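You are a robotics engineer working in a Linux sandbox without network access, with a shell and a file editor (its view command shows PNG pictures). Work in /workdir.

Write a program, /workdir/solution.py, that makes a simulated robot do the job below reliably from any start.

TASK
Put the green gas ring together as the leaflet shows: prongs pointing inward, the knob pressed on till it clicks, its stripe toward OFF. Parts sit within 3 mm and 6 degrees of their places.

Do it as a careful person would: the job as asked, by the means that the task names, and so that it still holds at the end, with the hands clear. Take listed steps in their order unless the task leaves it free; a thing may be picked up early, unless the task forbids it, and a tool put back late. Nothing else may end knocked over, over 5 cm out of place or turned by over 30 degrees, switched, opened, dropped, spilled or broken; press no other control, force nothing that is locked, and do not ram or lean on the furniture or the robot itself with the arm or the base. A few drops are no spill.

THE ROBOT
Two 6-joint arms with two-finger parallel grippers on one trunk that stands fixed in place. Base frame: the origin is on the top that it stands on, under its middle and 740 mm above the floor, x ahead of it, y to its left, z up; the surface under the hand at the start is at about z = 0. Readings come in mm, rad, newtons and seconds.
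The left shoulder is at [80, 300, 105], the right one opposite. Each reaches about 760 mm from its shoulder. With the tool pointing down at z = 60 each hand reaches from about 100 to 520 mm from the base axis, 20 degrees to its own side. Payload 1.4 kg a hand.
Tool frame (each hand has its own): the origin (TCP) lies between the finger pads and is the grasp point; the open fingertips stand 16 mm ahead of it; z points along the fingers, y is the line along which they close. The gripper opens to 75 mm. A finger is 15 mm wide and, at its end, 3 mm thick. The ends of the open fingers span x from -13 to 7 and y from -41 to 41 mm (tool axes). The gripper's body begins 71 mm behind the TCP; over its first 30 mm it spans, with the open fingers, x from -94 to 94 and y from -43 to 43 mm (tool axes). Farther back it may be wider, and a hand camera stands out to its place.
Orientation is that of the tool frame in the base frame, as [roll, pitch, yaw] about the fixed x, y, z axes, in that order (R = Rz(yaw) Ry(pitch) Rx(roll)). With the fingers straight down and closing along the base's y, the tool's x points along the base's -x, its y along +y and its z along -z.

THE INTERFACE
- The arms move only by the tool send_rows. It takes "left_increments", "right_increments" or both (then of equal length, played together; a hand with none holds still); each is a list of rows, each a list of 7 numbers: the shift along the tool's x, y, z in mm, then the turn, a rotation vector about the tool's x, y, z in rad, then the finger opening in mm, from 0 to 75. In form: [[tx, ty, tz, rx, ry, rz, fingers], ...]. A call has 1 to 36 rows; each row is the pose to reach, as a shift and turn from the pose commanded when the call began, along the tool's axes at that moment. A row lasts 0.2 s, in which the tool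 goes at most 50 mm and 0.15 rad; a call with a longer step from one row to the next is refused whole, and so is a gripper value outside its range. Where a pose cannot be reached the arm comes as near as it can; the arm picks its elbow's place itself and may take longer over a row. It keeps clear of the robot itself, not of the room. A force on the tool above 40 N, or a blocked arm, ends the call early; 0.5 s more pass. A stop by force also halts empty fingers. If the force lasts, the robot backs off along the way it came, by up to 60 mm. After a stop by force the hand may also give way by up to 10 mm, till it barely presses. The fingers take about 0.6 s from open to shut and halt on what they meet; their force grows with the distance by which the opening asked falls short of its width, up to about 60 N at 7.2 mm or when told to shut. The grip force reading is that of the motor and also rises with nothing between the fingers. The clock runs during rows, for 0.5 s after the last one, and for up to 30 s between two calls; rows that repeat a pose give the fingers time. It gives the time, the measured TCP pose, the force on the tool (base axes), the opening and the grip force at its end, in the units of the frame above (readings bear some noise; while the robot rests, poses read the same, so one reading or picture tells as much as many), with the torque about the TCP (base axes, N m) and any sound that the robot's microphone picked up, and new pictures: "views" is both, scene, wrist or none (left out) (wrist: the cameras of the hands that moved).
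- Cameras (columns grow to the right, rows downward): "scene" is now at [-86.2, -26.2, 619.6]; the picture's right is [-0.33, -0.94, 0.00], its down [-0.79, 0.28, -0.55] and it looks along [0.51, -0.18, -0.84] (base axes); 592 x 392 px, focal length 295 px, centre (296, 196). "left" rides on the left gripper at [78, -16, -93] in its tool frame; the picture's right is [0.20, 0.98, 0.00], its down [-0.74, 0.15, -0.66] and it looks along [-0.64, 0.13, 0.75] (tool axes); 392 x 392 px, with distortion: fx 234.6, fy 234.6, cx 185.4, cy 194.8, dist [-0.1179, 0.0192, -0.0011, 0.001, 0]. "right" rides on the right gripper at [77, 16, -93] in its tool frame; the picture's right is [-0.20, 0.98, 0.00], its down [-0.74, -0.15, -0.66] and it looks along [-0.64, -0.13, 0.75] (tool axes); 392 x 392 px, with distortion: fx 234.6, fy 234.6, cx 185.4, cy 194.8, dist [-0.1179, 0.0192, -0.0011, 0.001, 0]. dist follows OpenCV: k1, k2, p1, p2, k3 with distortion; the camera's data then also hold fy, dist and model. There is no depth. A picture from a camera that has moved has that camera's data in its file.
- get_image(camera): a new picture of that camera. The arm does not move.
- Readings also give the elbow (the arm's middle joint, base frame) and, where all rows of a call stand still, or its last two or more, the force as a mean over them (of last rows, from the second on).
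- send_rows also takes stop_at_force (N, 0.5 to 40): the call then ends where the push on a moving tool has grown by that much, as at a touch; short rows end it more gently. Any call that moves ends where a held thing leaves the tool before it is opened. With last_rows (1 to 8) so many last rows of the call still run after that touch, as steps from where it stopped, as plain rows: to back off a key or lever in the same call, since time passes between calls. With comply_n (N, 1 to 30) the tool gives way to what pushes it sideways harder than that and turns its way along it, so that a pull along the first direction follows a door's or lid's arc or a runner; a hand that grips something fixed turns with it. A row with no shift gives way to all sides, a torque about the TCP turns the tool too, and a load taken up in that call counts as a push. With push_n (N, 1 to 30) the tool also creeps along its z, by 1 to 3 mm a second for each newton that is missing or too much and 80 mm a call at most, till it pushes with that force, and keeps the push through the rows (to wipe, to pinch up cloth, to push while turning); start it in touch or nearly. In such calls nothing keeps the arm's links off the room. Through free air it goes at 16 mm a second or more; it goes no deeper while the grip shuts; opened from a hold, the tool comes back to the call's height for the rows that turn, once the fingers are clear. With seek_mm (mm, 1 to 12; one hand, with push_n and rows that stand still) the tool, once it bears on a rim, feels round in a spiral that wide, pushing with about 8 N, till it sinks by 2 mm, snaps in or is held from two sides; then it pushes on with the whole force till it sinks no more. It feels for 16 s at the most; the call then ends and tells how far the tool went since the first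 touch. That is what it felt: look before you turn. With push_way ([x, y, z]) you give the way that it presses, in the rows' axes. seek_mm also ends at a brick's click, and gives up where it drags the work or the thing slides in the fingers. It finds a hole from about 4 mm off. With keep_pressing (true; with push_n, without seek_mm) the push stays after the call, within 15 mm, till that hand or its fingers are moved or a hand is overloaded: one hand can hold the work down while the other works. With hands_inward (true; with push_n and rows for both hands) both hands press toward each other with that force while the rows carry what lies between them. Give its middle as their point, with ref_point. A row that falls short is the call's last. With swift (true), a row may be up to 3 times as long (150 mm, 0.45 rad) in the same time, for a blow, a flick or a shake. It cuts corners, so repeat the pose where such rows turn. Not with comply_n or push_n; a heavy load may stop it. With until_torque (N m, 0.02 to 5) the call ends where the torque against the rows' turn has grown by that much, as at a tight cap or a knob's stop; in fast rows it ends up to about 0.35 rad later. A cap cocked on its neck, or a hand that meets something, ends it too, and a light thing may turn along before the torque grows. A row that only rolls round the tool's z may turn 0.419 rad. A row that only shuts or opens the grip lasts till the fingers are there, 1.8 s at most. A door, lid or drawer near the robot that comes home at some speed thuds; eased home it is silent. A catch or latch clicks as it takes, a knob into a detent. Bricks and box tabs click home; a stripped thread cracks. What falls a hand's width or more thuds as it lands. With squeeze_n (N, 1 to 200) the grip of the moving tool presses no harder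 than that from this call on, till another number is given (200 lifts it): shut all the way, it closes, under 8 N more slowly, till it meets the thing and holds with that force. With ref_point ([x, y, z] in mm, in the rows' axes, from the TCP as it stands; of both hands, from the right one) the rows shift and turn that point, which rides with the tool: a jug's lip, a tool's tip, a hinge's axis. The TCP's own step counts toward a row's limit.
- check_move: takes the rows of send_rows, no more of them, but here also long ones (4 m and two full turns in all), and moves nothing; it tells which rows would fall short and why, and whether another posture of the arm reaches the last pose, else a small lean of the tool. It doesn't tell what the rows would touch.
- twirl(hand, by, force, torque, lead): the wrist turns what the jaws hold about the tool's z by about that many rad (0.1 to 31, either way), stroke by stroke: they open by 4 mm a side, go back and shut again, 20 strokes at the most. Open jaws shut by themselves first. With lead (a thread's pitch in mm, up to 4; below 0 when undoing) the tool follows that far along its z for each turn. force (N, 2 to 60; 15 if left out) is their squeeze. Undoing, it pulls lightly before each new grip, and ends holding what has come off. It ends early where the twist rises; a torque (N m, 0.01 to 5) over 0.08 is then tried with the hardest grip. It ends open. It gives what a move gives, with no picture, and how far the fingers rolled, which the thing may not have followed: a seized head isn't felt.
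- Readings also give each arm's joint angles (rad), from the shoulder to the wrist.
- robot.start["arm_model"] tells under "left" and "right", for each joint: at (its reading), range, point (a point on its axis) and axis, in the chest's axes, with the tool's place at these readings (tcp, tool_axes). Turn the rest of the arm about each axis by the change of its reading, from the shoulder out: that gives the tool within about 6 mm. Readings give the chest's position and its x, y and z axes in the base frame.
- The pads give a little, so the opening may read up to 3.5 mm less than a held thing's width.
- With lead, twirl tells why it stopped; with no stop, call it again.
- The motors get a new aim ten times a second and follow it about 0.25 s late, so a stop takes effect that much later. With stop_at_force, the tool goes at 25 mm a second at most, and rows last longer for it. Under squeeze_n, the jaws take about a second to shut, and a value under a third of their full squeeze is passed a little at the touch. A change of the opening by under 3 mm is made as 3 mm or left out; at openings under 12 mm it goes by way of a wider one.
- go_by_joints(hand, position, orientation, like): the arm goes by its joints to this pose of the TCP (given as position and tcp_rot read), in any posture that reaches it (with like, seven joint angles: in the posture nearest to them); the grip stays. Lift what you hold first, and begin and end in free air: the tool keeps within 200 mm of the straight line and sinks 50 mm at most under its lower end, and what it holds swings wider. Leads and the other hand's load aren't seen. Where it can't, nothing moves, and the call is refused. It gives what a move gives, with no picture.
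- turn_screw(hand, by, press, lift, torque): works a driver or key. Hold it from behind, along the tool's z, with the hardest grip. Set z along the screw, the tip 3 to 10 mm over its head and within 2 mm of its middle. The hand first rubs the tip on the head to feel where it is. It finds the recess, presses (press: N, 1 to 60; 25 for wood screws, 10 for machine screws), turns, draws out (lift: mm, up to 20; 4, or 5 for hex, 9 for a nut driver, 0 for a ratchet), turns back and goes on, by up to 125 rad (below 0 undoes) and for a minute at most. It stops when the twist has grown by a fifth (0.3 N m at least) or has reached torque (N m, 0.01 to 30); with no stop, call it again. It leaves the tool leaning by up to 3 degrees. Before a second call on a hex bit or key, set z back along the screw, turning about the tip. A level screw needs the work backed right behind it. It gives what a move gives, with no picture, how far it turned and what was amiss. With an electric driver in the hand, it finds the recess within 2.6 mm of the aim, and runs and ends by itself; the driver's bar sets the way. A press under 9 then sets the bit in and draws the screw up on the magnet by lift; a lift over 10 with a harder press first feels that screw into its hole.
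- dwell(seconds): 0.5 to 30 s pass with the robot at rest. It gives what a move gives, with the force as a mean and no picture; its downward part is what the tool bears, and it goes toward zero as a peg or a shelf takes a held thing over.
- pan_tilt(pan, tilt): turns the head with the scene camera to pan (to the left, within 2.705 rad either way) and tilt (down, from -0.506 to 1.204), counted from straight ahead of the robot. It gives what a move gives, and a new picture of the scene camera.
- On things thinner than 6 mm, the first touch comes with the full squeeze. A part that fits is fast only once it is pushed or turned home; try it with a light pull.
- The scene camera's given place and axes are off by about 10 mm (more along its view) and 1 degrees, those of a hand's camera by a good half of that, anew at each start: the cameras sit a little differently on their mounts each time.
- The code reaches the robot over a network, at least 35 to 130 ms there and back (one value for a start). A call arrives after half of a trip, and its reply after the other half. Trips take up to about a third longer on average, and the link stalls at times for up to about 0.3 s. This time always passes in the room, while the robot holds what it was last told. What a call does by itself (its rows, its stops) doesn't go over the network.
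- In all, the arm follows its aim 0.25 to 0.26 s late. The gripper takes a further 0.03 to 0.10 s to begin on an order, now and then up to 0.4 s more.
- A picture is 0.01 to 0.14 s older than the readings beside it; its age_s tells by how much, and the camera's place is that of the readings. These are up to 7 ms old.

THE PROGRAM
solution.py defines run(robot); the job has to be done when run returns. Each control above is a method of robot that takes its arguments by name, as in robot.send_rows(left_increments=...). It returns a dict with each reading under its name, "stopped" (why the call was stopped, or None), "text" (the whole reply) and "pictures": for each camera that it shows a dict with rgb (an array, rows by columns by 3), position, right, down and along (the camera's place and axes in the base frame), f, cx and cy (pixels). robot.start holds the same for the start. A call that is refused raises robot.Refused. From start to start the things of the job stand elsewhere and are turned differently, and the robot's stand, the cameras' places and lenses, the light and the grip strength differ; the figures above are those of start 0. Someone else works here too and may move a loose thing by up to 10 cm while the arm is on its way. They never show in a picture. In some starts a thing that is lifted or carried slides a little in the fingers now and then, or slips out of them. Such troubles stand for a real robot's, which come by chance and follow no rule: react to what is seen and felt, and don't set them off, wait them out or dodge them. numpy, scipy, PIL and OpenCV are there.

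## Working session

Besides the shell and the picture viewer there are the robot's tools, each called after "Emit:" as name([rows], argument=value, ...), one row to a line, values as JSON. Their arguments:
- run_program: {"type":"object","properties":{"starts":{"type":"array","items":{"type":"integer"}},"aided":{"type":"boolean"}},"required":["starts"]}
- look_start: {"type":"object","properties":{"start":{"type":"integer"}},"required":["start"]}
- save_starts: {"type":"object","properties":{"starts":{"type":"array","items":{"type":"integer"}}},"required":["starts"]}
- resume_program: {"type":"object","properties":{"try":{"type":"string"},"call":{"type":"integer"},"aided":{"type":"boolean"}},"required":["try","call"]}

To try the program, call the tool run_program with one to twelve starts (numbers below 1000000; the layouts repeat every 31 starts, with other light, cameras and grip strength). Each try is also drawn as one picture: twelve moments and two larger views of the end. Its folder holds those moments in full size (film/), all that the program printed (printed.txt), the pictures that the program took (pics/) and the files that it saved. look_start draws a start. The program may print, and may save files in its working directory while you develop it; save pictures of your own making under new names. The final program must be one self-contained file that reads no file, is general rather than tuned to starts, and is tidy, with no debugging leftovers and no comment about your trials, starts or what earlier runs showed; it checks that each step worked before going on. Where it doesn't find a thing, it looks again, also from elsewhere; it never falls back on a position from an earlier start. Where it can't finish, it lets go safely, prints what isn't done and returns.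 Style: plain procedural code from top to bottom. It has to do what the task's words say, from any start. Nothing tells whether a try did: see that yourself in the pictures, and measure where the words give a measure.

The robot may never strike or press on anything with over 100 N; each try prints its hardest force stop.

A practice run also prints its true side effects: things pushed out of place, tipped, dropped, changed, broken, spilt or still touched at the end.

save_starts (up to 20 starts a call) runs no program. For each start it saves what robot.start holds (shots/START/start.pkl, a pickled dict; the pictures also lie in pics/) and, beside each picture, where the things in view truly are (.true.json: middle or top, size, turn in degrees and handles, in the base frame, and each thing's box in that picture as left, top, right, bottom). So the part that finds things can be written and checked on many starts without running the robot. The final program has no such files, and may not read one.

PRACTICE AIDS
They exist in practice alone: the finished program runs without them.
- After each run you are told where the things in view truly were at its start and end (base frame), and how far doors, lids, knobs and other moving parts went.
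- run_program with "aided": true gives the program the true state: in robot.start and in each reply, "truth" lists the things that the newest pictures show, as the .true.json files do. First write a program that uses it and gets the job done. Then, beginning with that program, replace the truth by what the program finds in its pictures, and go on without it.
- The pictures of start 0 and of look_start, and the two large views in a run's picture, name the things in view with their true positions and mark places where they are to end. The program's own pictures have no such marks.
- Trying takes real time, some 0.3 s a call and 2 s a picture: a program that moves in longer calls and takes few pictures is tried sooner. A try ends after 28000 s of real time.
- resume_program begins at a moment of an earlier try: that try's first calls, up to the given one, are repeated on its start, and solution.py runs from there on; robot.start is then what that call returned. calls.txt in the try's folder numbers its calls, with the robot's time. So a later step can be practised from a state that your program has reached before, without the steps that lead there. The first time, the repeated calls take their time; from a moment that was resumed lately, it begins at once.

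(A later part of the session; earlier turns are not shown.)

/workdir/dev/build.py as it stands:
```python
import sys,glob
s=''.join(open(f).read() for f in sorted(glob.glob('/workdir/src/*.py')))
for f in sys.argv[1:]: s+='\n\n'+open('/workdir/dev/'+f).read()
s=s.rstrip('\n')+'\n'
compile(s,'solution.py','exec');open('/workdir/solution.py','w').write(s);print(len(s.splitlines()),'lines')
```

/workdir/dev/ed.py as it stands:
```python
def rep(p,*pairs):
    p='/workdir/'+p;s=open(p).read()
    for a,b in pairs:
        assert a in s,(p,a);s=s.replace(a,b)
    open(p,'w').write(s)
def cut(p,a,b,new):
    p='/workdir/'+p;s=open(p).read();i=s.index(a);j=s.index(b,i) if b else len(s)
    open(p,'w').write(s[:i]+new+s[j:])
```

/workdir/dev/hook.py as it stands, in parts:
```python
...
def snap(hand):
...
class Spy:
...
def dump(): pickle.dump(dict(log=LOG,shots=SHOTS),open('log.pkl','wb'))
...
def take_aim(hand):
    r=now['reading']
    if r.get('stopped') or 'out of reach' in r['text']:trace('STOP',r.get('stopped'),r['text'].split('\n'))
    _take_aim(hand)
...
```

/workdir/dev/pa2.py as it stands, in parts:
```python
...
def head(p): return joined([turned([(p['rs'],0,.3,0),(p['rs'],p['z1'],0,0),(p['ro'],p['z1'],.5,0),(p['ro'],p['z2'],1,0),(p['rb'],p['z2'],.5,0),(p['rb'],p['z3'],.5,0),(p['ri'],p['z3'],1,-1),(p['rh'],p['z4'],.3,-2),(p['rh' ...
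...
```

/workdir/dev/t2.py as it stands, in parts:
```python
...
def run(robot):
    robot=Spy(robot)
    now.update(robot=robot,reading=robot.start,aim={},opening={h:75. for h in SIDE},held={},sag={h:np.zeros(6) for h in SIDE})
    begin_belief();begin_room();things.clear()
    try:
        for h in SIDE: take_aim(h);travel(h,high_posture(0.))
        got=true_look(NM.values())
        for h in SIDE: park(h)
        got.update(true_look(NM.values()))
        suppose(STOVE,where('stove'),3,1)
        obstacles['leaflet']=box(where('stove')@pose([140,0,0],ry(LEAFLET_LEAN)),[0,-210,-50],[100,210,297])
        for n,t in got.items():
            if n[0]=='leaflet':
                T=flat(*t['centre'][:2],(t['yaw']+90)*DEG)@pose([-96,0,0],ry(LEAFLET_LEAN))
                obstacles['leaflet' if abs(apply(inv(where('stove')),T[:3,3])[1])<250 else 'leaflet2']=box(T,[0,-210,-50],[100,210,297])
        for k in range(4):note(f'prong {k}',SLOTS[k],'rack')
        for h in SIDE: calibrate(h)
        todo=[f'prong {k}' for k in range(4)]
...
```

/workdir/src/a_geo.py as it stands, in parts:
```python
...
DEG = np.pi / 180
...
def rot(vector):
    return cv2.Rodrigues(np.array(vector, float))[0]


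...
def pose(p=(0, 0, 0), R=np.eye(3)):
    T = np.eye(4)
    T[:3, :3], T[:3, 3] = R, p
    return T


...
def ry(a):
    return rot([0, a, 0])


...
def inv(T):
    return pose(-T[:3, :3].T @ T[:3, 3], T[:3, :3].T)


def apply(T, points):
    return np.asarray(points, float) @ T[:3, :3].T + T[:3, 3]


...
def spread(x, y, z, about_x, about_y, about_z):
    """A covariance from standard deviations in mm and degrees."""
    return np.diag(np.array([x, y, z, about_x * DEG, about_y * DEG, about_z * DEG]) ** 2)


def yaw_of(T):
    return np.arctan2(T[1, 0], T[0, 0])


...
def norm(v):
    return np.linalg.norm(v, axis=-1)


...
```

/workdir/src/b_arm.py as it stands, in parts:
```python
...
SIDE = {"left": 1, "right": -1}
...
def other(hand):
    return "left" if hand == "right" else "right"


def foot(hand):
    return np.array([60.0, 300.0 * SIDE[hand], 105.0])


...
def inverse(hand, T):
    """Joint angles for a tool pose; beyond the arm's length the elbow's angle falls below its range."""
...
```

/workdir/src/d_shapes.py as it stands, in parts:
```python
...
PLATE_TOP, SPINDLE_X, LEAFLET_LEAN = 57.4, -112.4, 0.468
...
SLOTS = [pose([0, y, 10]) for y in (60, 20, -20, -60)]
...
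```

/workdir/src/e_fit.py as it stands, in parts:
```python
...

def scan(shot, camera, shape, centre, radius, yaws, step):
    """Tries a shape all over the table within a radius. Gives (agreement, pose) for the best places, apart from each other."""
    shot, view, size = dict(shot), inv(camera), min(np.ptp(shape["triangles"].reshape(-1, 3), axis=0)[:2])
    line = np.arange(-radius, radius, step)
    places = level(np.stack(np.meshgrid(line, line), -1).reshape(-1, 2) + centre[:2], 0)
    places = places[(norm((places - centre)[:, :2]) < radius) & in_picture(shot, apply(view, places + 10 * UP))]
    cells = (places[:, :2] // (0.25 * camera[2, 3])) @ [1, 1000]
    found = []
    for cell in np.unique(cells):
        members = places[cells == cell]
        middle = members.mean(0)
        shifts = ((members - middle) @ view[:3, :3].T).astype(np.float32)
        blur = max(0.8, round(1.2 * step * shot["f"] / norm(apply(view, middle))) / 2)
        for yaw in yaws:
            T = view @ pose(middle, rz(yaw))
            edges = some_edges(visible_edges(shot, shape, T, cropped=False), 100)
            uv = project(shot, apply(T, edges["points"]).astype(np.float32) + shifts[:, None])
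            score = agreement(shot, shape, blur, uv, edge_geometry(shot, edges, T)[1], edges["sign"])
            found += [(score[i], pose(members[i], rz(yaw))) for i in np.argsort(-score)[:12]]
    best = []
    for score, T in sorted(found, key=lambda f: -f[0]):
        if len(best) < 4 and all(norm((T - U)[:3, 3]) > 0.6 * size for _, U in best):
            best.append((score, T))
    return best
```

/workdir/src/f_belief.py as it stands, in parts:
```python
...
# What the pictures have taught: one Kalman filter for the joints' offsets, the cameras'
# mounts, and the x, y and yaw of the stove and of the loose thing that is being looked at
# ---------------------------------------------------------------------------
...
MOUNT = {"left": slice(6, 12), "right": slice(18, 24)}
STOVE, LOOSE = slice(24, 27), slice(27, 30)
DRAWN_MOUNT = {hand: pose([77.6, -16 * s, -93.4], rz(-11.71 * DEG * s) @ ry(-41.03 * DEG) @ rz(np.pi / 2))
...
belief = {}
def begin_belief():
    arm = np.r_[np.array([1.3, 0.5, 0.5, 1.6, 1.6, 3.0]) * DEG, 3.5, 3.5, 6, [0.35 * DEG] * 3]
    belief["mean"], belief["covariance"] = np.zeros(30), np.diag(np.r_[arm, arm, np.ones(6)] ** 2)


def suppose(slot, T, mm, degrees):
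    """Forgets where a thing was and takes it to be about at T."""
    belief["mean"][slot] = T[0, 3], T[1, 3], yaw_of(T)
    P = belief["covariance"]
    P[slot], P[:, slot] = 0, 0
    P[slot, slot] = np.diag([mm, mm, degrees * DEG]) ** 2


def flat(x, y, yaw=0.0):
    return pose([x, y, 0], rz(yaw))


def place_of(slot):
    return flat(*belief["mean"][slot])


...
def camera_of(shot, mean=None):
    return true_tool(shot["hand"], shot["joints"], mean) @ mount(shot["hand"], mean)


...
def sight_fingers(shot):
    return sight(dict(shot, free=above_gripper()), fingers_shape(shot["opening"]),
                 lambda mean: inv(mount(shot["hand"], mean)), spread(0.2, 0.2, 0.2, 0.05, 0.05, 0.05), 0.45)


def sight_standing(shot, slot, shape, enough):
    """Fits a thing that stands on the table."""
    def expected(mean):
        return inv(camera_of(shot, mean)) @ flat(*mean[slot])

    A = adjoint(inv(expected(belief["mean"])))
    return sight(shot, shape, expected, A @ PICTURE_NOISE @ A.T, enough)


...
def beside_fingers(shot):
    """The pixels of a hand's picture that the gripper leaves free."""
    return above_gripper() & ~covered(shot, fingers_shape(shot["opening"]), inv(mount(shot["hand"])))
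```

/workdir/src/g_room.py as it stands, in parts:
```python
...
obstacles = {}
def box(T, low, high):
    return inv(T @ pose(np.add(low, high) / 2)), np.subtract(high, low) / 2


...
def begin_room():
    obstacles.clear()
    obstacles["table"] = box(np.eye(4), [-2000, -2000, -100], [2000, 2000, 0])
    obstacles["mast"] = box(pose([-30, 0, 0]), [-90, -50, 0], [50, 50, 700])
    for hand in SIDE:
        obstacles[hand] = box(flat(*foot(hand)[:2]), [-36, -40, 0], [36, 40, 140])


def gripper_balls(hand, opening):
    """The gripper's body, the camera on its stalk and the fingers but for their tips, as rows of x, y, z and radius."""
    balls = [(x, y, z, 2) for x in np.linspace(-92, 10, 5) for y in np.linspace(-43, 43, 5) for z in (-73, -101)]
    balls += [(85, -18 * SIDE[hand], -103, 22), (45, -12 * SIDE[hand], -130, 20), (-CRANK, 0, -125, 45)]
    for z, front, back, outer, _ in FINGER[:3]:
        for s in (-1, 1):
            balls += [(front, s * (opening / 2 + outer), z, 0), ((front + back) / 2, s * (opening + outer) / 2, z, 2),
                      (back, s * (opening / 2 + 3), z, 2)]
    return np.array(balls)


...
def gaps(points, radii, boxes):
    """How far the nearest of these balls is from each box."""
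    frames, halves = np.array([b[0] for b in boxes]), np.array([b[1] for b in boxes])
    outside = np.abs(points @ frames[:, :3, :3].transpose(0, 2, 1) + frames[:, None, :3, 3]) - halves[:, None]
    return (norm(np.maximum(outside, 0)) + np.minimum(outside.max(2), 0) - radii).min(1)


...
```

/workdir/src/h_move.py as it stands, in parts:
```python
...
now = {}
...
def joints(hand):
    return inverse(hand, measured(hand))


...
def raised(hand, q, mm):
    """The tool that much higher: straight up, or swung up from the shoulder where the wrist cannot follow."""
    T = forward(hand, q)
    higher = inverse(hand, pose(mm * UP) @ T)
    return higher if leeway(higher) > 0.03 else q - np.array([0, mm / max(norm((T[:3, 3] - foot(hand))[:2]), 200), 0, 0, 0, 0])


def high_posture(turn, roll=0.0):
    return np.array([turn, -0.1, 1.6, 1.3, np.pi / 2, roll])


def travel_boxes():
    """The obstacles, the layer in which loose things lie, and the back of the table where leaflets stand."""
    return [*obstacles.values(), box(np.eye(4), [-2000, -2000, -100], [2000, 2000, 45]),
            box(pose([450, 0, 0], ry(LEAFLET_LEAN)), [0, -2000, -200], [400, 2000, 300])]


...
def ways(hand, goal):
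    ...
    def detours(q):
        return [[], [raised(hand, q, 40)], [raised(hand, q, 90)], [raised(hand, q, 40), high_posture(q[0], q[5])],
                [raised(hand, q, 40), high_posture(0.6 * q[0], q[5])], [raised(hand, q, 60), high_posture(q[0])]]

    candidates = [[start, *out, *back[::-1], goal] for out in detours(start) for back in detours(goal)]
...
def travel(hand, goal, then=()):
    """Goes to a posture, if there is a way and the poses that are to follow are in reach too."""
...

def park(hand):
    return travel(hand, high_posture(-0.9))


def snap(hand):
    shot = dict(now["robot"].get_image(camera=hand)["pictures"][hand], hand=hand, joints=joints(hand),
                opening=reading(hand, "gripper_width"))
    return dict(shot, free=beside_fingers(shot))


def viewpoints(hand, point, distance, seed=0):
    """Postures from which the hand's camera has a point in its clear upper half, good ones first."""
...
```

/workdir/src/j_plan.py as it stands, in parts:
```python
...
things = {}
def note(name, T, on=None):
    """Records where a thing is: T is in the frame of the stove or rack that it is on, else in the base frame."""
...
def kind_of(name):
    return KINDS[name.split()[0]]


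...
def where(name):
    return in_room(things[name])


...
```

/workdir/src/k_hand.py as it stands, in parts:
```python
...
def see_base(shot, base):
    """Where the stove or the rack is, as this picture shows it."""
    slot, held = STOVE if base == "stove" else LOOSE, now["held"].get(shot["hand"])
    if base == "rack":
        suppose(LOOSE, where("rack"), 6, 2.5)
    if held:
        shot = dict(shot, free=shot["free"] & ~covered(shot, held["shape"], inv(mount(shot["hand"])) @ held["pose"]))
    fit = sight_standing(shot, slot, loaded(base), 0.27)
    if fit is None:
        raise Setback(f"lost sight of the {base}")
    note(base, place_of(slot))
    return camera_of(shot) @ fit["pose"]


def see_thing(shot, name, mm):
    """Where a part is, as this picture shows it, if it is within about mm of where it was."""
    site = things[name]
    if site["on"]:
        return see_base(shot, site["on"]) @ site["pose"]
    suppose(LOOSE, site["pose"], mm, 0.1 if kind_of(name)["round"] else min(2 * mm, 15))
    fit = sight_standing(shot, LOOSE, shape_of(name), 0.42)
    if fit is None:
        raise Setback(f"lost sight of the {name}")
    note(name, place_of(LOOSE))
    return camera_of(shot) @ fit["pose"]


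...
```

```bash
cd /workdir/dev; export OMP_NUM_THREADS=1 OPENBLAS_NUM_THREADS=1; cp -r ../src ../dev/src_bak3; cat > /tmp/e.py <<'E'
import sys;sys.path.insert(0,'/workdir/dev')
from ed import *
rep('src/f_belief.py',
("mounts, and the x, y and yaw of the stove and of the loose thing that is being looked at","mounts, and the poses of the stove and of the loose thing that is being looked at"),
("STOVE, LOOSE = slice(24, 27), slice(27, 30)",'SLOT = {"stove": slice(24, 30), "loose": slice(30, 36)}'),
('''    belief["mean"], belief["covariance"] = np.zeros(30), np.diag(np.r_[arm, arm, np.ones(6)] ** 2)''',
 '''    belief.update(mean=np.zeros(36), covariance=np.diag(np.r_[arm, arm, np.ones(12)] ** 2))'''),
('''def suppose(slot, T, mm, degrees):
    """Forgets where a thing was and takes it to be about at T."""
    belief["mean"][slot] = T[0, 3], T[1, 3], yaw_of(T)
    P = belief["covariance"]
    P[slot], P[:, slot] = 0, 0
    P[slot, slot] = np.diag([mm, mm, degrees * DEG]) ** 2
''','''def on_table(mm, degrees):
    return spread(mm, mm, 0.01, 0.001, 0.001, degrees)


def suppose(slot, T, covariance):
    """Forgets where a thing was and takes it to be about at T."""
    rows, P = SLOT[slot], belief["covariance"]
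    belief["mean"][rows], belief[slot] = np.r_[T[:3, 3], 0, 0, 0], T[:3, :3]
    P[rows], P[:, rows] = 0, 0
    P[rows, rows] = covariance
'''),
('''def place_of(slot):
    return flat(*belief["mean"][slot])
''','''def place_of(slot, mean=None):
    state = (belief["mean"] if mean is None else mean)[SLOT[slot]]
    return pose(state[:3], rot(state[3:]) @ belief[slot])
'''),
('''    """Fits a thing that stands on the table."""
    def expected(mean):
        return inv(camera_of(shot, mean)) @ flat(*mean[slot])
''','''    """Fits a thing that is at rest in the room."""
    def expected(mean):
        return inv(camera_of(shot, mean)) @ place_of(slot, mean)
'''))
rep('src/k_hand.py',
('''    slot, held = STOVE if base == "stove" else LOOSE, now''','''    slot, held = "stove" if base == "stove" else "loose", now'''),
('''suppose(LOOSE, where("rack"), 6, 2.5)''','''suppose(slot, where("rack"), on_table(6, 2.5))'''),
('''suppose(LOOSE, site["pose"], mm, 0.1 if kind_of(name)["round"] else min(2 * mm, 15))''','''suppose("loose", site["pose"], on_table(mm, 0.1 if kind_of(name)["round"] else min(2 * mm, 15)))'''),
('sight_standing(shot, LOOSE,','sight_standing(shot, "loose",'),('place_of(LOOSE)','place_of("loose")'))
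rep('src/g_room.py',
('''def gripper_balls(''','''def leaning_box(T, right, left):
    """A leaflet and its stand, from the pose of its lower edge."""
    return box(T @ pose(R=ry(LEAFLET_LEAN)), [0, right, -50], [130, left, 297])


def fence(frame, back, right, left):
    """Puts up the wall, and keeps the arms high beside the kit, where other things and their leaflets stand."""
    obstacles["wall"] = box(frame, [back + 150, -3000, 0], [back + 900, 3000, 1500])
    for side, edge in (("right side", right), ("left side", left)):
        s = np.sign(edge)
        for layer, start, height in (("low", 45, 55), ("tall", 150, 140)):
            obstacles[side, layer] = box(frame @ pose([0, edge + s * (start + 500), 0]), [-900, -500, 0], [900, 500, height])
        sheet = leaning_box(frame @ pose([50, s * (max(abs(edge) + 30, 430) + 230), 0]), -230, 230)
        if gaps(np.array([foot(hand) for hand in SIDE]), 150, [sheet])[0] > 0:
            obstacles[side, "leaflet"] = sheet


def gripper_balls('''))
rep('src/h_move.py',
('''def travel_boxes():
    """The obstacles, the layer in which loose things lie, and the back of the table where leaflets stand."""
    return [*obstacles.values(), box(np.eye(4), [-2000, -2000, -100], [2000, 2000, 45]),
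            box(pose([450, 0, 0], ry(LEAFLET_LEAN)), [0, -2000, -200], [400, 2000, 300])]
''','''def folded_posture(turn, roll=0.0):
    return np.array([turn, -0.6, 1.97, 1.5, np.pi / 2, roll])


def travel_boxes():
    """The obstacles and the layer in which loose things lie."""
    return [*obstacles.values(), box(np.eye(4), [-2000, -2000, -100], [2000, 2000, 45])]
'''),
('''        return [[], [raised(hand, q, 40)], [raised(hand, q, 90)], [raised(hand, q, 40), high_posture(q[0], q[5])],
                [raised(hand, q, 40), high_posture(0.6 * q[0], q[5])], [raised(hand, q, 60), high_posture(q[0])]]
''','''        up = raised(hand, q, 40)
        return [[], [up], [raised(hand, q, 90)], [up, high_posture(q[0], q[5])], [up, high_posture(0.6 * q[0], q[5])],
                [raised(hand, q, 60), high_posture(q[0])], [up, folded_posture(q[0])], [folded_posture(q[0])]]
'''),
('''def park(hand):
    return travel(hand, high_posture(-0.9))
''','''def park(hand, turn=-1.15):
    """Folds the arm away; as it is turned by default, it hides the least from the head."""
    goal = folded_posture(turn)
    return np.abs(inverse(hand, now["aim"][hand]) - goal).max() < 0.03 or travel(hand, goal)
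'''),
('''    return dict(shot, free=beside_fingers(shot))''','''    return dict(shot, free=beside_fingers(shot))'''))
rep('src/e_fit.py',
('''def scan(shot, camera, shape, centre, radius, yaws, step):
    """Tries a shape all over the table within a radius. Gives (agreement, pose) for the best places, apart from each other."""''',
'''def scan(shot, camera, shape, centre, radius, yaws, step):
    """Tries a shape all over the table within a radius. Gives (agreement, pose) for the best places, apart from each other."""'''))
rep('dev/t2.py',("suppose(STOVE,where('stove'),3,1)","suppose('stove',where('stove'),on_table(3,1))"))
E
python3 /tmp/e.py
cat > t4.py <<'E'
NM={'gas ring body':'stove','enamel drip dish':'dish','burner head':'head','brass flame ring':'ring','burner cap':'cap','gas ring knob':'knob','support rack':'rack'}
def run(robot):
    robot=Spy(robot)
    now.update(robot=robot,reading=robot.start,aim={},opening={h:75. for h in SIDE},held={},sag={h:np.zeros(6) for h in SIDE})
    begin_belief();begin_room();things.clear();D=dict(scene=[],wrist=[])
    try:
        for h in SIDE: take_aim(h);assert park(h,joints(h)[0]) and park(h)
        got={}
        for pan in (-.9,0,.9):
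            r=now['reading']=robot.pan_tilt(pan=pan,tilt=1.0)
            D['scene'].append(dict(r['pictures']['scene'],q={h:joints(h) for h in SIDE},truth=r['truth']))
            for t in r['truth']:got[t['name'],round(t['centre'][1])]=t
        L={NM[t['name']]:flat(*t['centre'][:2],(t['yaw']+90)*DEG) for t in got.values() if t['name'] in NM}
        L['stove']=S=L['stove']@pose([8,0,0])
        for n,T in L.items():note(n,T)
        for k in range(4):note(f'prong {k}',SLOTS[k],'rack')
        for t in got.values():
            if t['name']=='leaflet':
                T=flat(*t['centre'][:2],(t['yaw']+90)*DEG)@pose([-96,0,0])
                if abs(apply(inv(S),T[:3,3])[1])<250:obstacles['leaflet']=leaning_box(T,-210,210);back=apply(inv(S),T[:3,3])[0]
        ys=[apply(inv(S),T[:3,3])[1] for T in L.values()]
        fence(S,back,min(ys)-30,max(ys)+30);suppose('stove',S,on_table(3,1))
        rng=np.random.default_rng(int(S[0,3]))
        for n,T in sorted(L.items(),key=lambda i:i[1][1,3]):
            p=T[:3,3]+[*rng.normal(0,25,2),0]
            for h in sorted(SIDE,key=lambda h:norm(p-foot(h))):
                park(other(h))
                if any(travel(h,q) for q in viewpoints(h,p,250)[:6]):
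                    s=snap(h);sight_fingers(s);D['wrist'].append(dict({k:v for k,v in s.items() if isinstance(k,str)},name=n,q={h:joints(h) for h in SIDE},truth=robot.dwell(seconds=.5).get('truth'),camera=camera_of(s),point=p));break
            else:print('no view',n)
        for h in SIDE:
            if not park(h):print('no park',h)
        D['L']=L
    except Setback as e: print('FAIL',str(e)[:150])
    finally: pickle.dump(D,open('data.pkl','wb'))
E
python3 build.py hook.py t4.py
```

```text
1378 lines
```

Emit:
run_program(starts=[0,1,7,16,17,26], aided=true)

```text
start 0: the program crashed; ended at 17 s after 13 calls; force stops 0; side effects: none; picture: runs/019_start0/film.png
truly, at the start (base frame, mm): gas ring body middle [309.0, -187.0, 37.0], turned -96.0 degrees; enamel drip dish middle [394.0, 136.0, 10.0], turned -27.0 degrees; burner head middle [80.0, -64.0, 16.0], turned 1.0 degrees; brass flame ring middle [250.0, 65.0, 7.0], turned -77.0 degrees; burner cap middle [49.0, -499.0, 8.0], turned -176.0 degrees; iron pot prong middle [347.0, -394.0, 44.0], turned 154.0 degrees; iron pot prong middle [329.0, -430.0, 44.0], turned 154.0 degrees; iron pot prong middle [312.0, -466.0, 44.0], turned 154.0 degrees; iron pot prong middle [294.0, -502.0, 44.0], turned 154.0 degrees; gas ring knob middle [428.0, -455.0, 14.0], turned -112.0 degrees; rubber buffer middle [197.0, -655.0, 8.0], turned 90.0 degrees; rubber buffer middle [197.0, -720.0, 8.0], turned 90.0 degrees; drain plate middle [275.0, -685.0, 6.0], turned -90.0 degrees; wooden plunger middle [370.0, -685.0, 29.0], turned -90.0 degrees; support rack middle [303.0, -439.0, 12.0], turned -116.0 degrees; tofu press base middle [255.0, -885.0, 67.0], turned -90.0 degrees
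truly, at the end (base frame, mm): gas ring body middle [309.0, -187.0, 37.0], turned -96.0 degrees; enamel drip dish middle [394.0, 136.0, 10.0], turned -27.0 degrees; burner head middle [80.0, -64.0, 16.0], turned 1.0 degrees; brass flame ring middle [250.0, 65.0, 7.0], turned -77.0 degrees; burner cap middle [49.0, -499.0, 8.0], turned -176.0 degrees; iron pot prong middle [347.0, -394.0, 44.0], turned 154.0 degrees; iron pot prong middle [329.0, -430.0, 44.0], turned 154.0 degrees; iron pot prong middle [312.0, -466.0, 44.0], turned 154.0 degrees; iron pot prong middle [294.0, -502.0, 44.0], turned 154.0 degrees; gas ring knob middle [428.0, -455.0, 14.0], turned -112.0 degrees; tomato cup middle [175.0, 465.0, 21.0], turned -76.0 degrees; bean cup middle [170.0, 560.0, 21.0], turned -84.0 degrees; support rack middle [303.0, -439.0, 12.0], turned -116.0 degrees; rubber buffer middle [197.0, -655.0, 8.0], turned 90.0 degrees; rubber buffer middle [197.0, -720.0, 8.0], turned 90.0 degrees; drain plate middle [275.0, -685.0, 6.0], turned -90.0 degrees
Traceback (most recent call last):
  File "solution.py", line 1365, in run
    fence(S,back,min(ys)-30,max(ys)+30);suppose('stove',S,on_table(3,1))
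            ^^^^
UnboundLocalError: cannot access local variable 'back' where it is not associated with a value

start 1: the program crashed; ended at 20 s after 13 calls; force stops 0; side effects: none; picture: runs/019_start1/film.png
truly, at the start (base frame, mm): gas ring body middle [327.0, 528.0, 37.0], turned -89.0 degrees; enamel drip dish middle [315.0, 819.0, 10.0], turned -108.0 degrees; burner head middle [77.0, 610.0, 16.0], turned 156.0 degrees; brass flame ring middle [101.0, 763.0, 7.0], turned -13.0 degrees; burner cap middle [241.0, 231.0, 8.0], turned -26.0 degrees; iron pot prong middle [379.0, 329.0, 44.0], turned -166.0 degrees; iron pot prong middle [388.0, 290.0, 44.0], turned -166.0 degrees; iron pot prong middle [398.0, 251.0, 44.0], turned -166.0 degrees; iron pot prong middle [407.0, 212.0, 44.0], turned -166.0 degrees; gas ring knob middle [231.0, 343.0, 14.0], turned -137.0 degrees; support rack middle [373.0, 265.0, 12.0], turned -76.0 degrees; long side board middle [335.0, -352.0, 40.0], turned -180.0 degrees; long side board middle [335.0, -394.0, 40.0], turned -180.0 degrees; long board rack middle [335.0, -373.0, 10.0], turned -90.0 degrees; press bar middle [380.0, -185.0, 7.0], turned -90.0 degrees; leaflet middle [569.0, -185.0, 133.0], turned -90.0 degrees
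truly, at the end (base frame, mm): gas ring body middle [327.0, 528.0, 37.0], turned -89.0 degrees; enamel drip dish middle [315.0, 819.0, 10.0], turned -108.0 degrees; burner head middle [77.0, 610.0, 16.0], turned 156.0 degrees; brass flame ring middle [101.0, 763.0, 7.0], turned -13.0 degrees; burner cap middle [241.0, 231.0, 8.0], turned -26.0 degrees; iron pot prong middle [379.0, 329.0, 44.0], turned -166.0 degrees; iron pot prong middle [388.0, 290.0, 44.0], turned -166.0 degrees; iron pot prong middle [398.0, 251.0, 44.0], turned -166.0 degrees; iron pot prong middle [407.0, 212.0, 44.0], turned -166.0 degrees; long side board middle [335.0, -394.0, 40.0], turned -180.0 degrees; long side board middle [335.0, -352.0, 40.0], turned -180.0 degrees; long board rack middle [335.0, -373.0, 10.0], turned -90.0 degrees; tofu press base middle [255.0, -185.0, 67.0], turned -90.0 degrees; support rack middle [373.0, 265.0, 12.0], turned -76.0 degrees; press bar middle [380.0, -185.0, 7.0], turned -90.0 degrees; rubber buffer middle [197.0, 45.0, 8.0], turned 90.0 degrees
Traceback (most recent call last):
  File "solution.py", line 1365, in run
    fence(S,back,min(ys)-30,max(ys)+30);suppose('stove',S,on_table(3,1))
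            ^^^^
UnboundLocalError: cannot access local variable 'back' where it is not associated with a value

start 7: the program crashed; ended at 19 s after 13 calls; force stops 0; side effects: none; picture: runs/019_start7/film.png
truly, at the start (base frame, mm): gas ring body middle [266.0, -82.0, 37.0], turned -102.0 degrees; enamel drip dish middle [339.0, 192.0, 10.0], turned 16.0 degrees; burner head middle [144.0, 208.0, 16.0], turned -110.0 degrees; brass flame ring middle [42.0, 167.0, 7.0], turned -89.0 degrees; burner cap middle [251.0, -317.0, 8.0], turned 88.0 degrees; iron pot prong middle [366.0, -247.0, 44.0], turned 180.0 degrees; iron pot prong middle [365.0, -287.0, 44.0], turned 180.0 degrees; iron pot prong middle [365.0, -327.0, 44.0], turned 180.0 degrees; iron pot prong middle [365.0, -367.0, 44.0], turned 180.0 degrees; gas ring knob middle [305.0, -476.0, 14.0], turned 125.0 degrees; support rack middle [345.0, -307.0, 12.0], turned -90.0 degrees; leaflet middle [579.0, -93.0, 133.0], turned -94.0 degrees; wooden plunger middle [370.0, -585.0, 29.0], turned -90.0 degrees; drain plate middle [275.0, -585.0, 6.0], turned -90.0 degrees; rubber buffer middle [197.0, -555.0, 8.0], turned 90.0 degrees; tomato cup middle [175.0, 565.0, 21.0], turned -76.0 degrees
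truly, at the end (base frame, mm): gas ring body middle [266.0, -82.0, 37.0], turned -102.0 degrees; enamel drip dish middle [339.0, 192.0, 10.0], turned 16.0 degrees; burner head middle [144.0, 208.0, 16.0], turned -110.0 degrees; brass flame ring middle [42.0, 167.0, 7.0], turned -89.0 degrees; burner cap middle [251.0, -317.0, 8.0], turned 88.0 degrees; iron pot prong middle [366.0, -247.0, 44.0], turned 180.0 degrees; iron pot prong middle [365.0, -287.0, 44.0], turned 180.0 degrees; iron pot prong middle [365.0, -327.0, 44.0], turned 180.0 degrees; iron pot prong middle [365.0, -367.0, 44.0], turned 180.0 degrees; gas ring knob middle [305.0, -476.0, 14.0], turned 125.0 degrees; tomato cup middle [175.0, 565.0, 21.0], turned -76.0 degrees; rubber buffer middle [197.0, -555.0, 8.0], turned 90.0 degrees; rubber buffer middle [197.0, -620.0, 8.0], turned 90.0 degrees; drain plate middle [275.0, -585.0, 6.0], turned -90.0 degrees; support rack middle [345.0, -307.0, 12.0], turned -90.0 degrees; wooden plunger middle [370.0, -585.0, 29.0], turned -90.0 degrees
Traceback (most recent call last):
  File "solution.py", line 1365, in run
    fence(S,back,min(ys)-30,max(ys)+30);suppose('stove',S,on_table(3,1))
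            ^^^^
UnboundLocalError: cannot access local variable 'back' where it is not associated with a value

start 16: the program crashed; ended at 19 s after 13 calls; force stops 0; side effects: none; picture: runs/019_start16/film.png
truly, at the start (base frame, mm): gas ring body middle [300.0, 387.0, 37.0], turned -89.0 degrees; enamel drip dish middle [325.0, 693.0, 10.0], turned 103.0 degrees; burner head middle [110.0, 582.0, 16.0], turned 89.0 degrees; brass flame ring middle [193.0, 548.0, 7.0], turned 85.0 degrees; burner cap middle [414.0, 28.0, 8.0], turned 79.0 degrees; iron pot prong middle [271.0, 205.0, 44.0], turned 158.0 degrees; iron pot prong middle [256.0, 168.0, 44.0], turned 158.0 degrees; iron pot prong middle [241.0, 131.0, 44.0], turned 158.0 degrees; iron pot prong middle [226.0, 94.0, 44.0], turned 158.0 degrees; gas ring knob middle [519.0, 211.0, 14.0], turned -7.0 degrees; press bar middle [380.0, -285.0, 7.0], turned -90.0 degrees; leaflet middle [569.0, -285.0, 133.0], turned -90.0 degrees; tofu press base middle [255.0, -285.0, 67.0], turned -90.0 degrees; long side board middle [335.0, -452.0, 40.0], turned -180.0 degrees; long board rack middle [335.0, -473.0, 10.0], turned -90.0 degrees; long side board middle [335.0, -494.0, 40.0], turned -180.0 degrees
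truly, at the end (base frame, mm): gas ring body middle [300.0, 387.0, 37.0], turned -89.0 degrees; burner head middle [110.0, 582.0, 16.0], turned 89.0 degrees; brass flame ring middle [193.0, 548.0, 7.0], turned 85.0 degrees; burner cap middle [414.0, 28.0, 8.0], turned 79.0 degrees; iron pot prong middle [271.0, 205.0, 44.0], turned 158.0 degrees; iron pot prong middle [256.0, 168.0, 44.0], turned 158.0 degrees; iron pot prong middle [241.0, 131.0, 44.0], turned 158.0 degrees; iron pot prong middle [226.0, 94.0, 44.0], turned 158.0 degrees; gas ring knob middle [519.0, 211.0, 14.0], turned -7.0 degrees; tofu press base middle [255.0, -285.0, 67.0], turned -90.0 degrees; long side board middle [335.0, -452.0, 40.0], turned -180.0 degrees; long side board middle [335.0, -494.0, 40.0], turned -180.0 degrees; long board rack middle [335.0, -473.0, 10.0], turned -90.0 degrees; support rack middle [230.0, 157.0, 12.0], turned -112.0 degrees; press bar middle [380.0, -285.0, 7.0], turned -90.0 degrees; rubber buffer middle [197.0, -120.0, 8.0], turned 90.0 degrees
Traceback (most recent call last):
  File "solution.py", line 1365, in run
    fence(S,back,min(ys)-30,max(ys)+30);suppose('stove',S,on_table(3,1))
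            ^^^^
UnboundLocalError: cannot access local variable 'back' where it is not associated with a value

start 17: the program crashed; ended at 18 s after 13 calls; force stops 0; side effects: none; picture: runs/019_start17/film.png
truly, at the start (base frame, mm): gas ring body middle [361.0, -138.0, 37.0], turned -42.0 degrees; enamel drip dish middle [138.0, 113.0, 10.0], turned -142.0 degrees; burner head middle [263.0, 40.0, 16.0], turned -61.0 degrees; brass flame ring middle [184.0, -27.0, 7.0], turned -124.0 degrees; burner cap middle [395.0, -484.0, 8.0], turned -123.0 degrees; iron pot prong middle [534.0, -208.0, 44.0], turned -116.0 degrees; iron pot prong middle [570.0, -225.0, 44.0], turned -116.0 degrees; iron pot prong middle [606.0, -243.0, 44.0], turned -116.0 degrees; iron pot prong middle [642.0, -261.0, 44.0], turned -116.0 degrees; gas ring knob middle [379.0, -379.0, 14.0], turned -64.0 degrees; support rack middle [579.0, -252.0, 12.0], turned -26.0 degrees; rubber buffer middle [602.0, -536.0, 8.0], turned 135.0 degrees; leaflet middle [548.0, 49.0, 133.0], turned -42.0 degrees; drain plate middle [679.0, -502.0, 6.0], turned -45.0 degrees; wooden plunger middle [746.0, -435.0, 29.0], turned -45.0 degrees; rubber buffer middle [648.0, -582.0, 8.0], turned 135.0 degrees
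truly, at the end (base frame, mm): gas ring body middle [361.0, -138.0, 37.0], turned -42.0 degrees; enamel drip dish middle [138.0, 113.0, 10.0], turned -142.0 degrees; burner head middle [263.0, 40.0, 16.0], turned -61.0 degrees; brass flame ring middle [184.0, -27.0, 7.0], turned -124.0 degrees; burner cap middle [395.0, -484.0, 8.0], turned -123.0 degrees; gas ring knob middle [379.0, -379.0, 14.0], turned -64.0 degrees; leaflet middle [-103.0, 674.0, 133.0], turned -45.0 degrees; tomato cup middle [-205.0, 240.0, 21.0], turned -31.0 degrees; bean cup middle [-276.0, 304.0, 21.0], turned -39.0 degrees
Traceback (most recent call last):
  File "solution.py", line 1359, in run
    for k in range(4):note(f'prong {k}',SLOTS[k],'rack')
                      ~~~~^^^^^^^^^^^^^^^^^^^^^^^^^^^^^^
  File "solution.py", line 953, in note
    obstacles[each] = box(where(each), low - pad, high + pad)
                          ~~~~~^^^^^^
  File "solution.py", line 974, in where
    return in_room(things[name])
  File "solution.py", line 970, in in_room
    return where(site["on"]) @ site["pose"] if site["on"] else site["pose"]
           ~~~~~^^^^^^^^^^^^
  File "solution.py", line 974, in where
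    return in_room(things[name])
                   ~~~~~~^^^^^^
KeyError: 'rack'

start 26: the program crashed; ended at 16 s after 13 calls; force stops 0; side effects: none; picture: runs/019_start26/film.png
truly, at the start (base frame, mm): gas ring body middle [355.0, -157.0, 37.0], turned -45.0 degrees; enamel drip dish middle [199.0, -24.0, 10.0], turned 33.0 degrees; burner head middle [94.0, -127.0, 16.0], turned -155.0 degrees; brass flame ring middle [170.0, 144.0, 7.0], turned -101.0 degrees; burner cap middle [497.0, -487.0, 8.0], turned 161.0 degrees; iron pot prong middle [497.0, -253.0, 44.0], turned -150.0 degrees; iron pot prong middle [517.0, -288.0, 44.0], turned -150.0 degrees; iron pot prong middle [537.0, -322.0, 44.0], turned -150.0 degrees; iron pot prong middle [557.0, -357.0, 44.0], turned -150.0 degrees; gas ring knob middle [702.0, -248.0, 14.0], turned 66.0 degrees; leaflet middle [498.0, 112.0, 133.0], turned -52.0 degrees; rubber buffer middle [602.0, -536.0, 8.0], turned 135.0 degrees
truly, at the end (base frame, mm): gas ring body middle [355.0, -157.0, 37.0], turned -45.0 degrees; enamel drip dish middle [199.0, -24.0, 10.0], turned 33.0 degrees; burner head middle [94.0, -127.0, 16.0], turned -155.0 degrees; brass flame ring middle [170.0, 144.0, 7.0], turned -101.0 degrees; burner cap middle [497.0, -487.0, 8.0], turned 161.0 degrees; iron pot prong middle [497.0, -253.0, 44.0], turned -150.0 degrees; iron pot prong middle [517.0, -288.0, 44.0], turned -150.0 degrees; gas ring knob middle [702.0, -248.0, 14.0], turned 66.0 degrees; leaflet middle [-103.0, 674.0, 133.0], turned -45.0 degrees; tomato cup middle [-205.0, 240.0, 21.0], turned -31.0 degrees; bean cup middle [-276.0, 304.0, 21.0], turned -39.0 degrees; support rack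 middle [510.0, -315.0, 12.0], turned -60.0 degrees
Traceback (most recent call last):
  File "solution.py", line 1365, in run
    fence(S,back,min(ys)-30,max(ys)+30);suppose('stove',S,on_table(3,1))
            ^^^^
UnboundLocalError: cannot access local variable 'back' where it is not associated with a value
```

```bash
cd /workdir/dev; python3 - <<'E'
from ed import *
rep('dev/t4.py',("got={}\n","got={(t['name'],round(t['centre'][1])):t for t in robot.start['truth']};back=150\n"),
("for n,T in L.items():note(n,T)\n","for n,T in L.items():note(n,T)\n        obstacles['leaflet']=leaning_box(S@pose([140,0,0]),-330,330)\n"),("tilt=1.0","tilt=0.95"))
E
python3 build.py hook.py t4.py
```

```text
1379 lines
```

Emit:
run_program(starts=[0,1,7,16,17,26], aided=true)

```text
start 0: the program ran to its end; ended at 68 s after 46 calls; force stops 0; side effects: none; picture: runs/020_start0/film.png
truly, at the start (base frame, mm): gas ring body middle [309.0, -187.0, 37.0], turned -96.0 degrees; enamel drip dish middle [394.0, 136.0, 10.0], turned -27.0 degrees; burner head middle [80.0, -64.0, 16.0], turned 1.0 degrees; brass flame ring middle [250.0, 65.0, 7.0], turned -77.0 degrees; burner cap middle [49.0, -499.0, 8.0], turned -176.0 degrees; iron pot prong middle [347.0, -394.0, 44.0], turned 154.0 degrees; iron pot prong middle [329.0, -430.0, 44.0], turned 154.0 degrees; iron pot prong middle [312.0, -466.0, 44.0], turned 154.0 degrees; iron pot prong middle [294.0, -502.0, 44.0], turned 154.0 degrees; gas ring knob middle [428.0, -455.0, 14.0], turned -112.0 degrees; rubber buffer middle [197.0, -655.0, 8.0], turned 90.0 degrees; rubber buffer middle [197.0, -720.0, 8.0], turned 90.0 degrees; drain plate middle [275.0, -685.0, 6.0], turned -90.0 degrees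; wooden plunger middle [370.0, -685.0, 29.0], turned -90.0 degrees; support rack middle [303.0, -439.0, 12.0], turned -116.0 degrees; tofu press base middle [255.0, -885.0, 67.0], turned -90.0 degrees
truly, at the end (base frame, mm): gas ring body middle [309.0, -187.0, 37.0], turned -96.0 degrees; enamel drip dish middle [394.0, 136.0, 10.0], turned -27.0 degrees; burner head middle [80.0, -64.0, 16.0], turned 1.0 degrees; brass flame ring middle [250.0, 65.0, 7.0], turned -77.0 degrees; burner cap middle [49.0, -499.0, 8.0], turned -176.0 degrees; iron pot prong middle [347.0, -394.0, 44.0], turned 154.0 degrees; iron pot prong middle [329.0, -430.0, 44.0], turned 154.0 degrees; iron pot prong middle [312.0, -466.0, 44.0], turned 154.0 degrees; iron pot prong middle [294.0, -502.0, 44.0], turned 154.0 degrees; gas ring knob middle [428.0, -455.0, 14.0], turned -112.0 degrees; tomato cup middle [175.0, 465.0, 21.0], turned -76.0 degrees; bean cup middle [170.0, 560.0, 21.0], turned -84.0 degrees; support rack middle [303.0, -439.0, 12.0], turned -116.0 degrees; omelette cup middle [175.0, 655.0, 21.0], turned -99.0 degrees; rubber buffer middle [197.0, -655.0, 8.0], turned 90.0 degrees; rubber buffer middle [197.0, -720.0, 8.0], turned 90.0 degrees

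start 1: the program ran to its end; ended at 64 s after 45 calls; force stops 0; side effects: none; picture: runs/020_start1/film.png
truly, at the start (base frame, mm): gas ring body middle [327.0, 528.0, 37.0], turned -89.0 degrees; enamel drip dish middle [315.0, 819.0, 10.0], turned -108.0 degrees; burner head middle [77.0, 610.0, 16.0], turned 156.0 degrees; brass flame ring middle [101.0, 763.0, 7.0], turned -13.0 degrees; burner cap middle [241.0, 231.0, 8.0], turned -26.0 degrees; iron pot prong middle [379.0, 329.0, 44.0], turned -166.0 degrees; iron pot prong middle [388.0, 290.0, 44.0], turned -166.0 degrees; iron pot prong middle [398.0, 251.0, 44.0], turned -166.0 degrees; iron pot prong middle [407.0, 212.0, 44.0], turned -166.0 degrees; gas ring knob middle [231.0, 343.0, 14.0], turned -137.0 degrees; support rack middle [373.0, 265.0, 12.0], turned -76.0 degrees; long side board middle [335.0, -352.0, 40.0], turned -180.0 degrees; long side board middle [335.0, -394.0, 40.0], turned -180.0 degrees; long board rack middle [335.0, -373.0, 10.0], turned -90.0 degrees; press bar middle [380.0, -185.0, 7.0], turned -90.0 degrees; leaflet middle [569.0, -185.0, 133.0], turned -90.0 degrees
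truly, at the end (base frame, mm): gas ring body middle [327.0, 528.0, 37.0], turned -89.0 degrees; enamel drip dish middle [315.0, 819.0, 10.0], turned -108.0 degrees; burner head middle [77.0, 610.0, 16.0], turned 156.0 degrees; brass flame ring middle [101.0, 763.0, 7.0], turned -13.0 degrees; burner cap middle [241.0, 231.0, 8.0], turned -26.0 degrees; iron pot prong middle [379.0, 329.0, 44.0], turned -166.0 degrees; iron pot prong middle [388.0, 290.0, 44.0], turned -166.0 degrees; iron pot prong middle [398.0, 251.0, 44.0], turned -166.0 degrees; iron pot prong middle [407.0, 212.0, 44.0], turned -166.0 degrees; long side board middle [335.0, -394.0, 40.0], turned -180.0 degrees; long side board middle [335.0, -352.0, 40.0], turned -180.0 degrees; long board rack middle [335.0, -373.0, 10.0], turned -90.0 degrees; tofu press base middle [255.0, -185.0, 67.0], turned -90.0 degrees; support rack middle [373.0, 265.0, 12.0], turned -76.0 degrees; press bar middle [380.0, -185.0, 7.0], turned -90.0 degrees; rubber buffer middle [197.0, 45.0, 8.0], turned 90.0 degrees

start 7: the program ran to its end; ended at 72 s after 49 calls; force stops 0; side effects: none; picture: runs/020_start7/film.png
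truly, at the start (base frame, mm): gas ring body middle [266.0, -82.0, 37.0], turned -102.0 degrees; enamel drip dish middle [339.0, 192.0, 10.0], turned 16.0 degrees; burner head middle [144.0, 208.0, 16.0], turned -110.0 degrees; brass flame ring middle [42.0, 167.0, 7.0], turned -89.0 degrees; burner cap middle [251.0, -317.0, 8.0], turned 88.0 degrees; iron pot prong middle [366.0, -247.0, 44.0], turned 180.0 degrees; iron pot prong middle [365.0, -287.0, 44.0], turned 180.0 degrees; iron pot prong middle [365.0, -327.0, 44.0], turned 180.0 degrees; iron pot prong middle [365.0, -367.0, 44.0], turned 180.0 degrees; gas ring knob middle [305.0, -476.0, 14.0], turned 125.0 degrees; support rack middle [345.0, -307.0, 12.0], turned -90.0 degrees; leaflet middle [579.0, -93.0, 133.0], turned -94.0 degrees; wooden plunger middle [370.0, -585.0, 29.0], turned -90.0 degrees; drain plate middle [275.0, -585.0, 6.0], turned -90.0 degrees; rubber buffer middle [197.0, -555.0, 8.0], turned 90.0 degrees; tomato cup middle [175.0, 565.0, 21.0], turned -76.0 degrees
truly, at the end (base frame, mm): gas ring body middle [266.0, -82.0, 37.0], turned -102.0 degrees; enamel drip dish middle [339.0, 192.0, 10.0], turned 16.0 degrees; burner head middle [144.0, 208.0, 16.0], turned -110.0 degrees; brass flame ring middle [42.0, 167.0, 7.0], turned -89.0 degrees; burner cap middle [251.0, -317.0, 8.0], turned 88.0 degrees; iron pot prong middle [366.0, -247.0, 44.0], turned 180.0 degrees; iron pot prong middle [365.0, -287.0, 44.0], turned 180.0 degrees; iron pot prong middle [365.0, -327.0, 44.0], turned 180.0 degrees; iron pot prong middle [365.0, -367.0, 44.0], turned 180.0 degrees; gas ring knob middle [305.0, -476.0, 14.0], turned 125.0 degrees; tomato cup middle [175.0, 565.0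, 21.0], turned -76.0 degrees; rubber buffer middle [197.0, -555.0, 8.0], turned 90.0 degrees; rubber buffer middle [197.0, -620.0, 8.0], turned 90.0 degrees; drain plate middle [275.0, -585.0, 6.0], turned -90.0 degrees; support rack middle [345.0, -307.0, 12.0], turned -90.0 degrees; wooden plunger middle [370.0, -585.0, 29.0], turned -90.0 degrees

start 16: the program ran to its end; ended at 67 s after 46 calls; force stops 0; side effects: none; picture: runs/020_start16/film.png
truly, at the start (base frame, mm): gas ring body middle [300.0, 387.0, 37.0], turned -89.0 degrees; enamel drip dish middle [325.0, 693.0, 10.0], turned 103.0 degrees; burner head middle [110.0, 582.0, 16.0], turned 89.0 degrees; brass flame ring middle [193.0, 548.0, 7.0], turned 85.0 degrees; burner cap middle [414.0, 28.0, 8.0], turned 79.0 degrees; iron pot prong middle [271.0, 205.0, 44.0], turned 158.0 degrees; iron pot prong middle [256.0, 168.0, 44.0], turned 158.0 degrees; iron pot prong middle [241.0, 131.0, 44.0], turned 158.0 degrees; iron pot prong middle [226.0, 94.0, 44.0], turned 158.0 degrees; gas ring knob middle [519.0, 211.0, 14.0], turned -7.0 degrees; press bar middle [380.0, -285.0, 7.0], turned -90.0 degrees; leaflet middle [569.0, -285.0, 133.0], turned -90.0 degrees; tofu press base middle [255.0, -285.0, 67.0], turned -90.0 degrees; long side board middle [335.0, -452.0, 40.0], turned -180.0 degrees; long board rack middle [335.0, -473.0, 10.0], turned -90.0 degrees; long side board middle [335.0, -494.0, 40.0], turned -180.0 degrees
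truly, at the end (base frame, mm): gas ring body middle [300.0, 387.0, 37.0], turned -89.0 degrees; enamel drip dish middle [325.0, 693.0, 10.0], turned 103.0 degrees; burner head middle [110.0, 582.0, 16.0], turned 89.0 degrees; brass flame ring middle [193.0, 548.0, 7.0], turned 85.0 degrees; burner cap middle [414.0, 28.0, 8.0], turned 79.0 degrees; iron pot prong middle [271.0, 205.0, 44.0], turned 158.0 degrees; iron pot prong middle [256.0, 168.0, 44.0], turned 158.0 degrees; iron pot prong middle [241.0, 131.0, 44.0], turned 158.0 degrees; iron pot prong middle [226.0, 94.0, 44.0], turned 158.0 degrees; gas ring knob middle [519.0, 211.0, 14.0], turned -7.0 degrees; tofu press base middle [255.0, -285.0, 67.0], turned -90.0 degrees; long side board middle [335.0, -452.0, 40.0], turned -180.0 degrees; long side board middle [335.0, -494.0, 40.0], turned -180.0 degrees; long board rack middle [335.0, -473.0, 10.0], turned -90.0 degrees; support rack middle [230.0, 157.0, 12.0], turned -112.0 degrees; press bar middle [380.0, -285.0, 7.0], turned -90.0 degrees

start 17: the program ran to its end; ended at 66 s after 47 calls; force stops 0; side effects: none; picture: runs/020_start17/film.png
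truly, at the start (base frame, mm): gas ring body middle [361.0, -138.0, 37.0], turned -42.0 degrees; enamel drip dish middle [138.0, 113.0, 10.0], turned -142.0 degrees; burner head middle [263.0, 40.0, 16.0], turned -61.0 degrees; brass flame ring middle [184.0, -27.0, 7.0], turned -124.0 degrees; burner cap middle [395.0, -484.0, 8.0], turned -123.0 degrees; iron pot prong middle [534.0, -208.0, 44.0], turned -116.0 degrees; iron pot prong middle [570.0, -225.0, 44.0], turned -116.0 degrees; iron pot prong middle [606.0, -243.0, 44.0], turned -116.0 degrees; iron pot prong middle [642.0, -261.0, 44.0], turned -116.0 degrees; gas ring knob middle [379.0, -379.0, 14.0], turned -64.0 degrees; support rack middle [579.0, -252.0, 12.0], turned -26.0 degrees; rubber buffer middle [602.0, -536.0, 8.0], turned 135.0 degrees; leaflet middle [548.0, 49.0, 133.0], turned -42.0 degrees; drain plate middle [679.0, -502.0, 6.0], turned -45.0 degrees; wooden plunger middle [746.0, -435.0, 29.0], turned -45.0 degrees; rubber buffer middle [648.0, -582.0, 8.0], turned 135.0 degrees
truly, at the end (base frame, mm): gas ring body middle [361.0, -138.0, 37.0], turned -42.0 degrees; enamel drip dish middle [138.0, 113.0, 10.0], turned -142.0 degrees; burner head middle [263.0, 40.0, 16.0], turned -61.0 degrees; brass flame ring middle [184.0, -27.0, 7.0], turned -124.0 degrees; burner cap middle [395.0, -484.0, 8.0], turned -123.0 degrees; gas ring knob middle [379.0, -379.0, 14.0], turned -64.0 degrees; leaflet middle [-103.0, 674.0, 133.0], turned -45.0 degrees; tomato cup middle [-205.0, 240.0, 21.0], turned -31.0 degrees; bean cup middle [-276.0, 304.0, 21.0], turned -39.0 degrees

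start 26: the program ran to its end; ended at 74 s after 49 calls; force stops 0; side effects: none; picture: runs/020_start26/film.png
truly, at the start (base frame, mm): gas ring body middle [355.0, -157.0, 37.0], turned -45.0 degrees; enamel drip dish middle [199.0, -24.0, 10.0], turned 33.0 degrees; burner head middle [94.0, -127.0, 16.0], turned -155.0 degrees; brass flame ring middle [170.0, 144.0, 7.0], turned -101.0 degrees; burner cap middle [497.0, -487.0, 8.0], turned 161.0 degrees; iron pot prong middle [497.0, -253.0, 44.0], turned -150.0 degrees; iron pot prong middle [517.0, -288.0, 44.0], turned -150.0 degrees; iron pot prong middle [537.0, -322.0, 44.0], turned -150.0 degrees; iron pot prong middle [557.0, -357.0, 44.0], turned -150.0 degrees; gas ring knob middle [702.0, -248.0, 14.0], turned 66.0 degrees; leaflet middle [498.0, 112.0, 133.0], turned -52.0 degrees; rubber buffer middle [602.0, -536.0, 8.0], turned 135.0 degrees
truly, at the end (base frame, mm): gas ring body middle [355.0, -157.0, 37.0], turned -45.0 degrees; enamel drip dish middle [199.0, -24.0, 10.0], turned 33.0 degrees; burner head middle [94.0, -127.0, 16.0], turned -155.0 degrees; brass flame ring middle [170.0, 144.0, 7.0], turned -101.0 degrees; burner cap middle [497.0, -487.0, 8.0], turned 161.0 degrees; iron pot prong middle [497.0, -253.0, 44.0], turned -150.0 degrees; iron pot prong middle [517.0, -288.0, 44.0], turned -150.0 degrees; gas ring knob middle [702.0, -248.0, 14.0], turned 66.0 degrees; leaflet middle [-103.0, 674.0, 133.0], turned -45.0 degrees; tomato cup middle [-205.0, 240.0, 21.0], turned -31.0 degrees; bean cup middle [-276.0, 304.0, 21.0], turned -39.0 degrees; support rack middle [510.0, -315.0, 12.0], turned -60.0 degrees
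```

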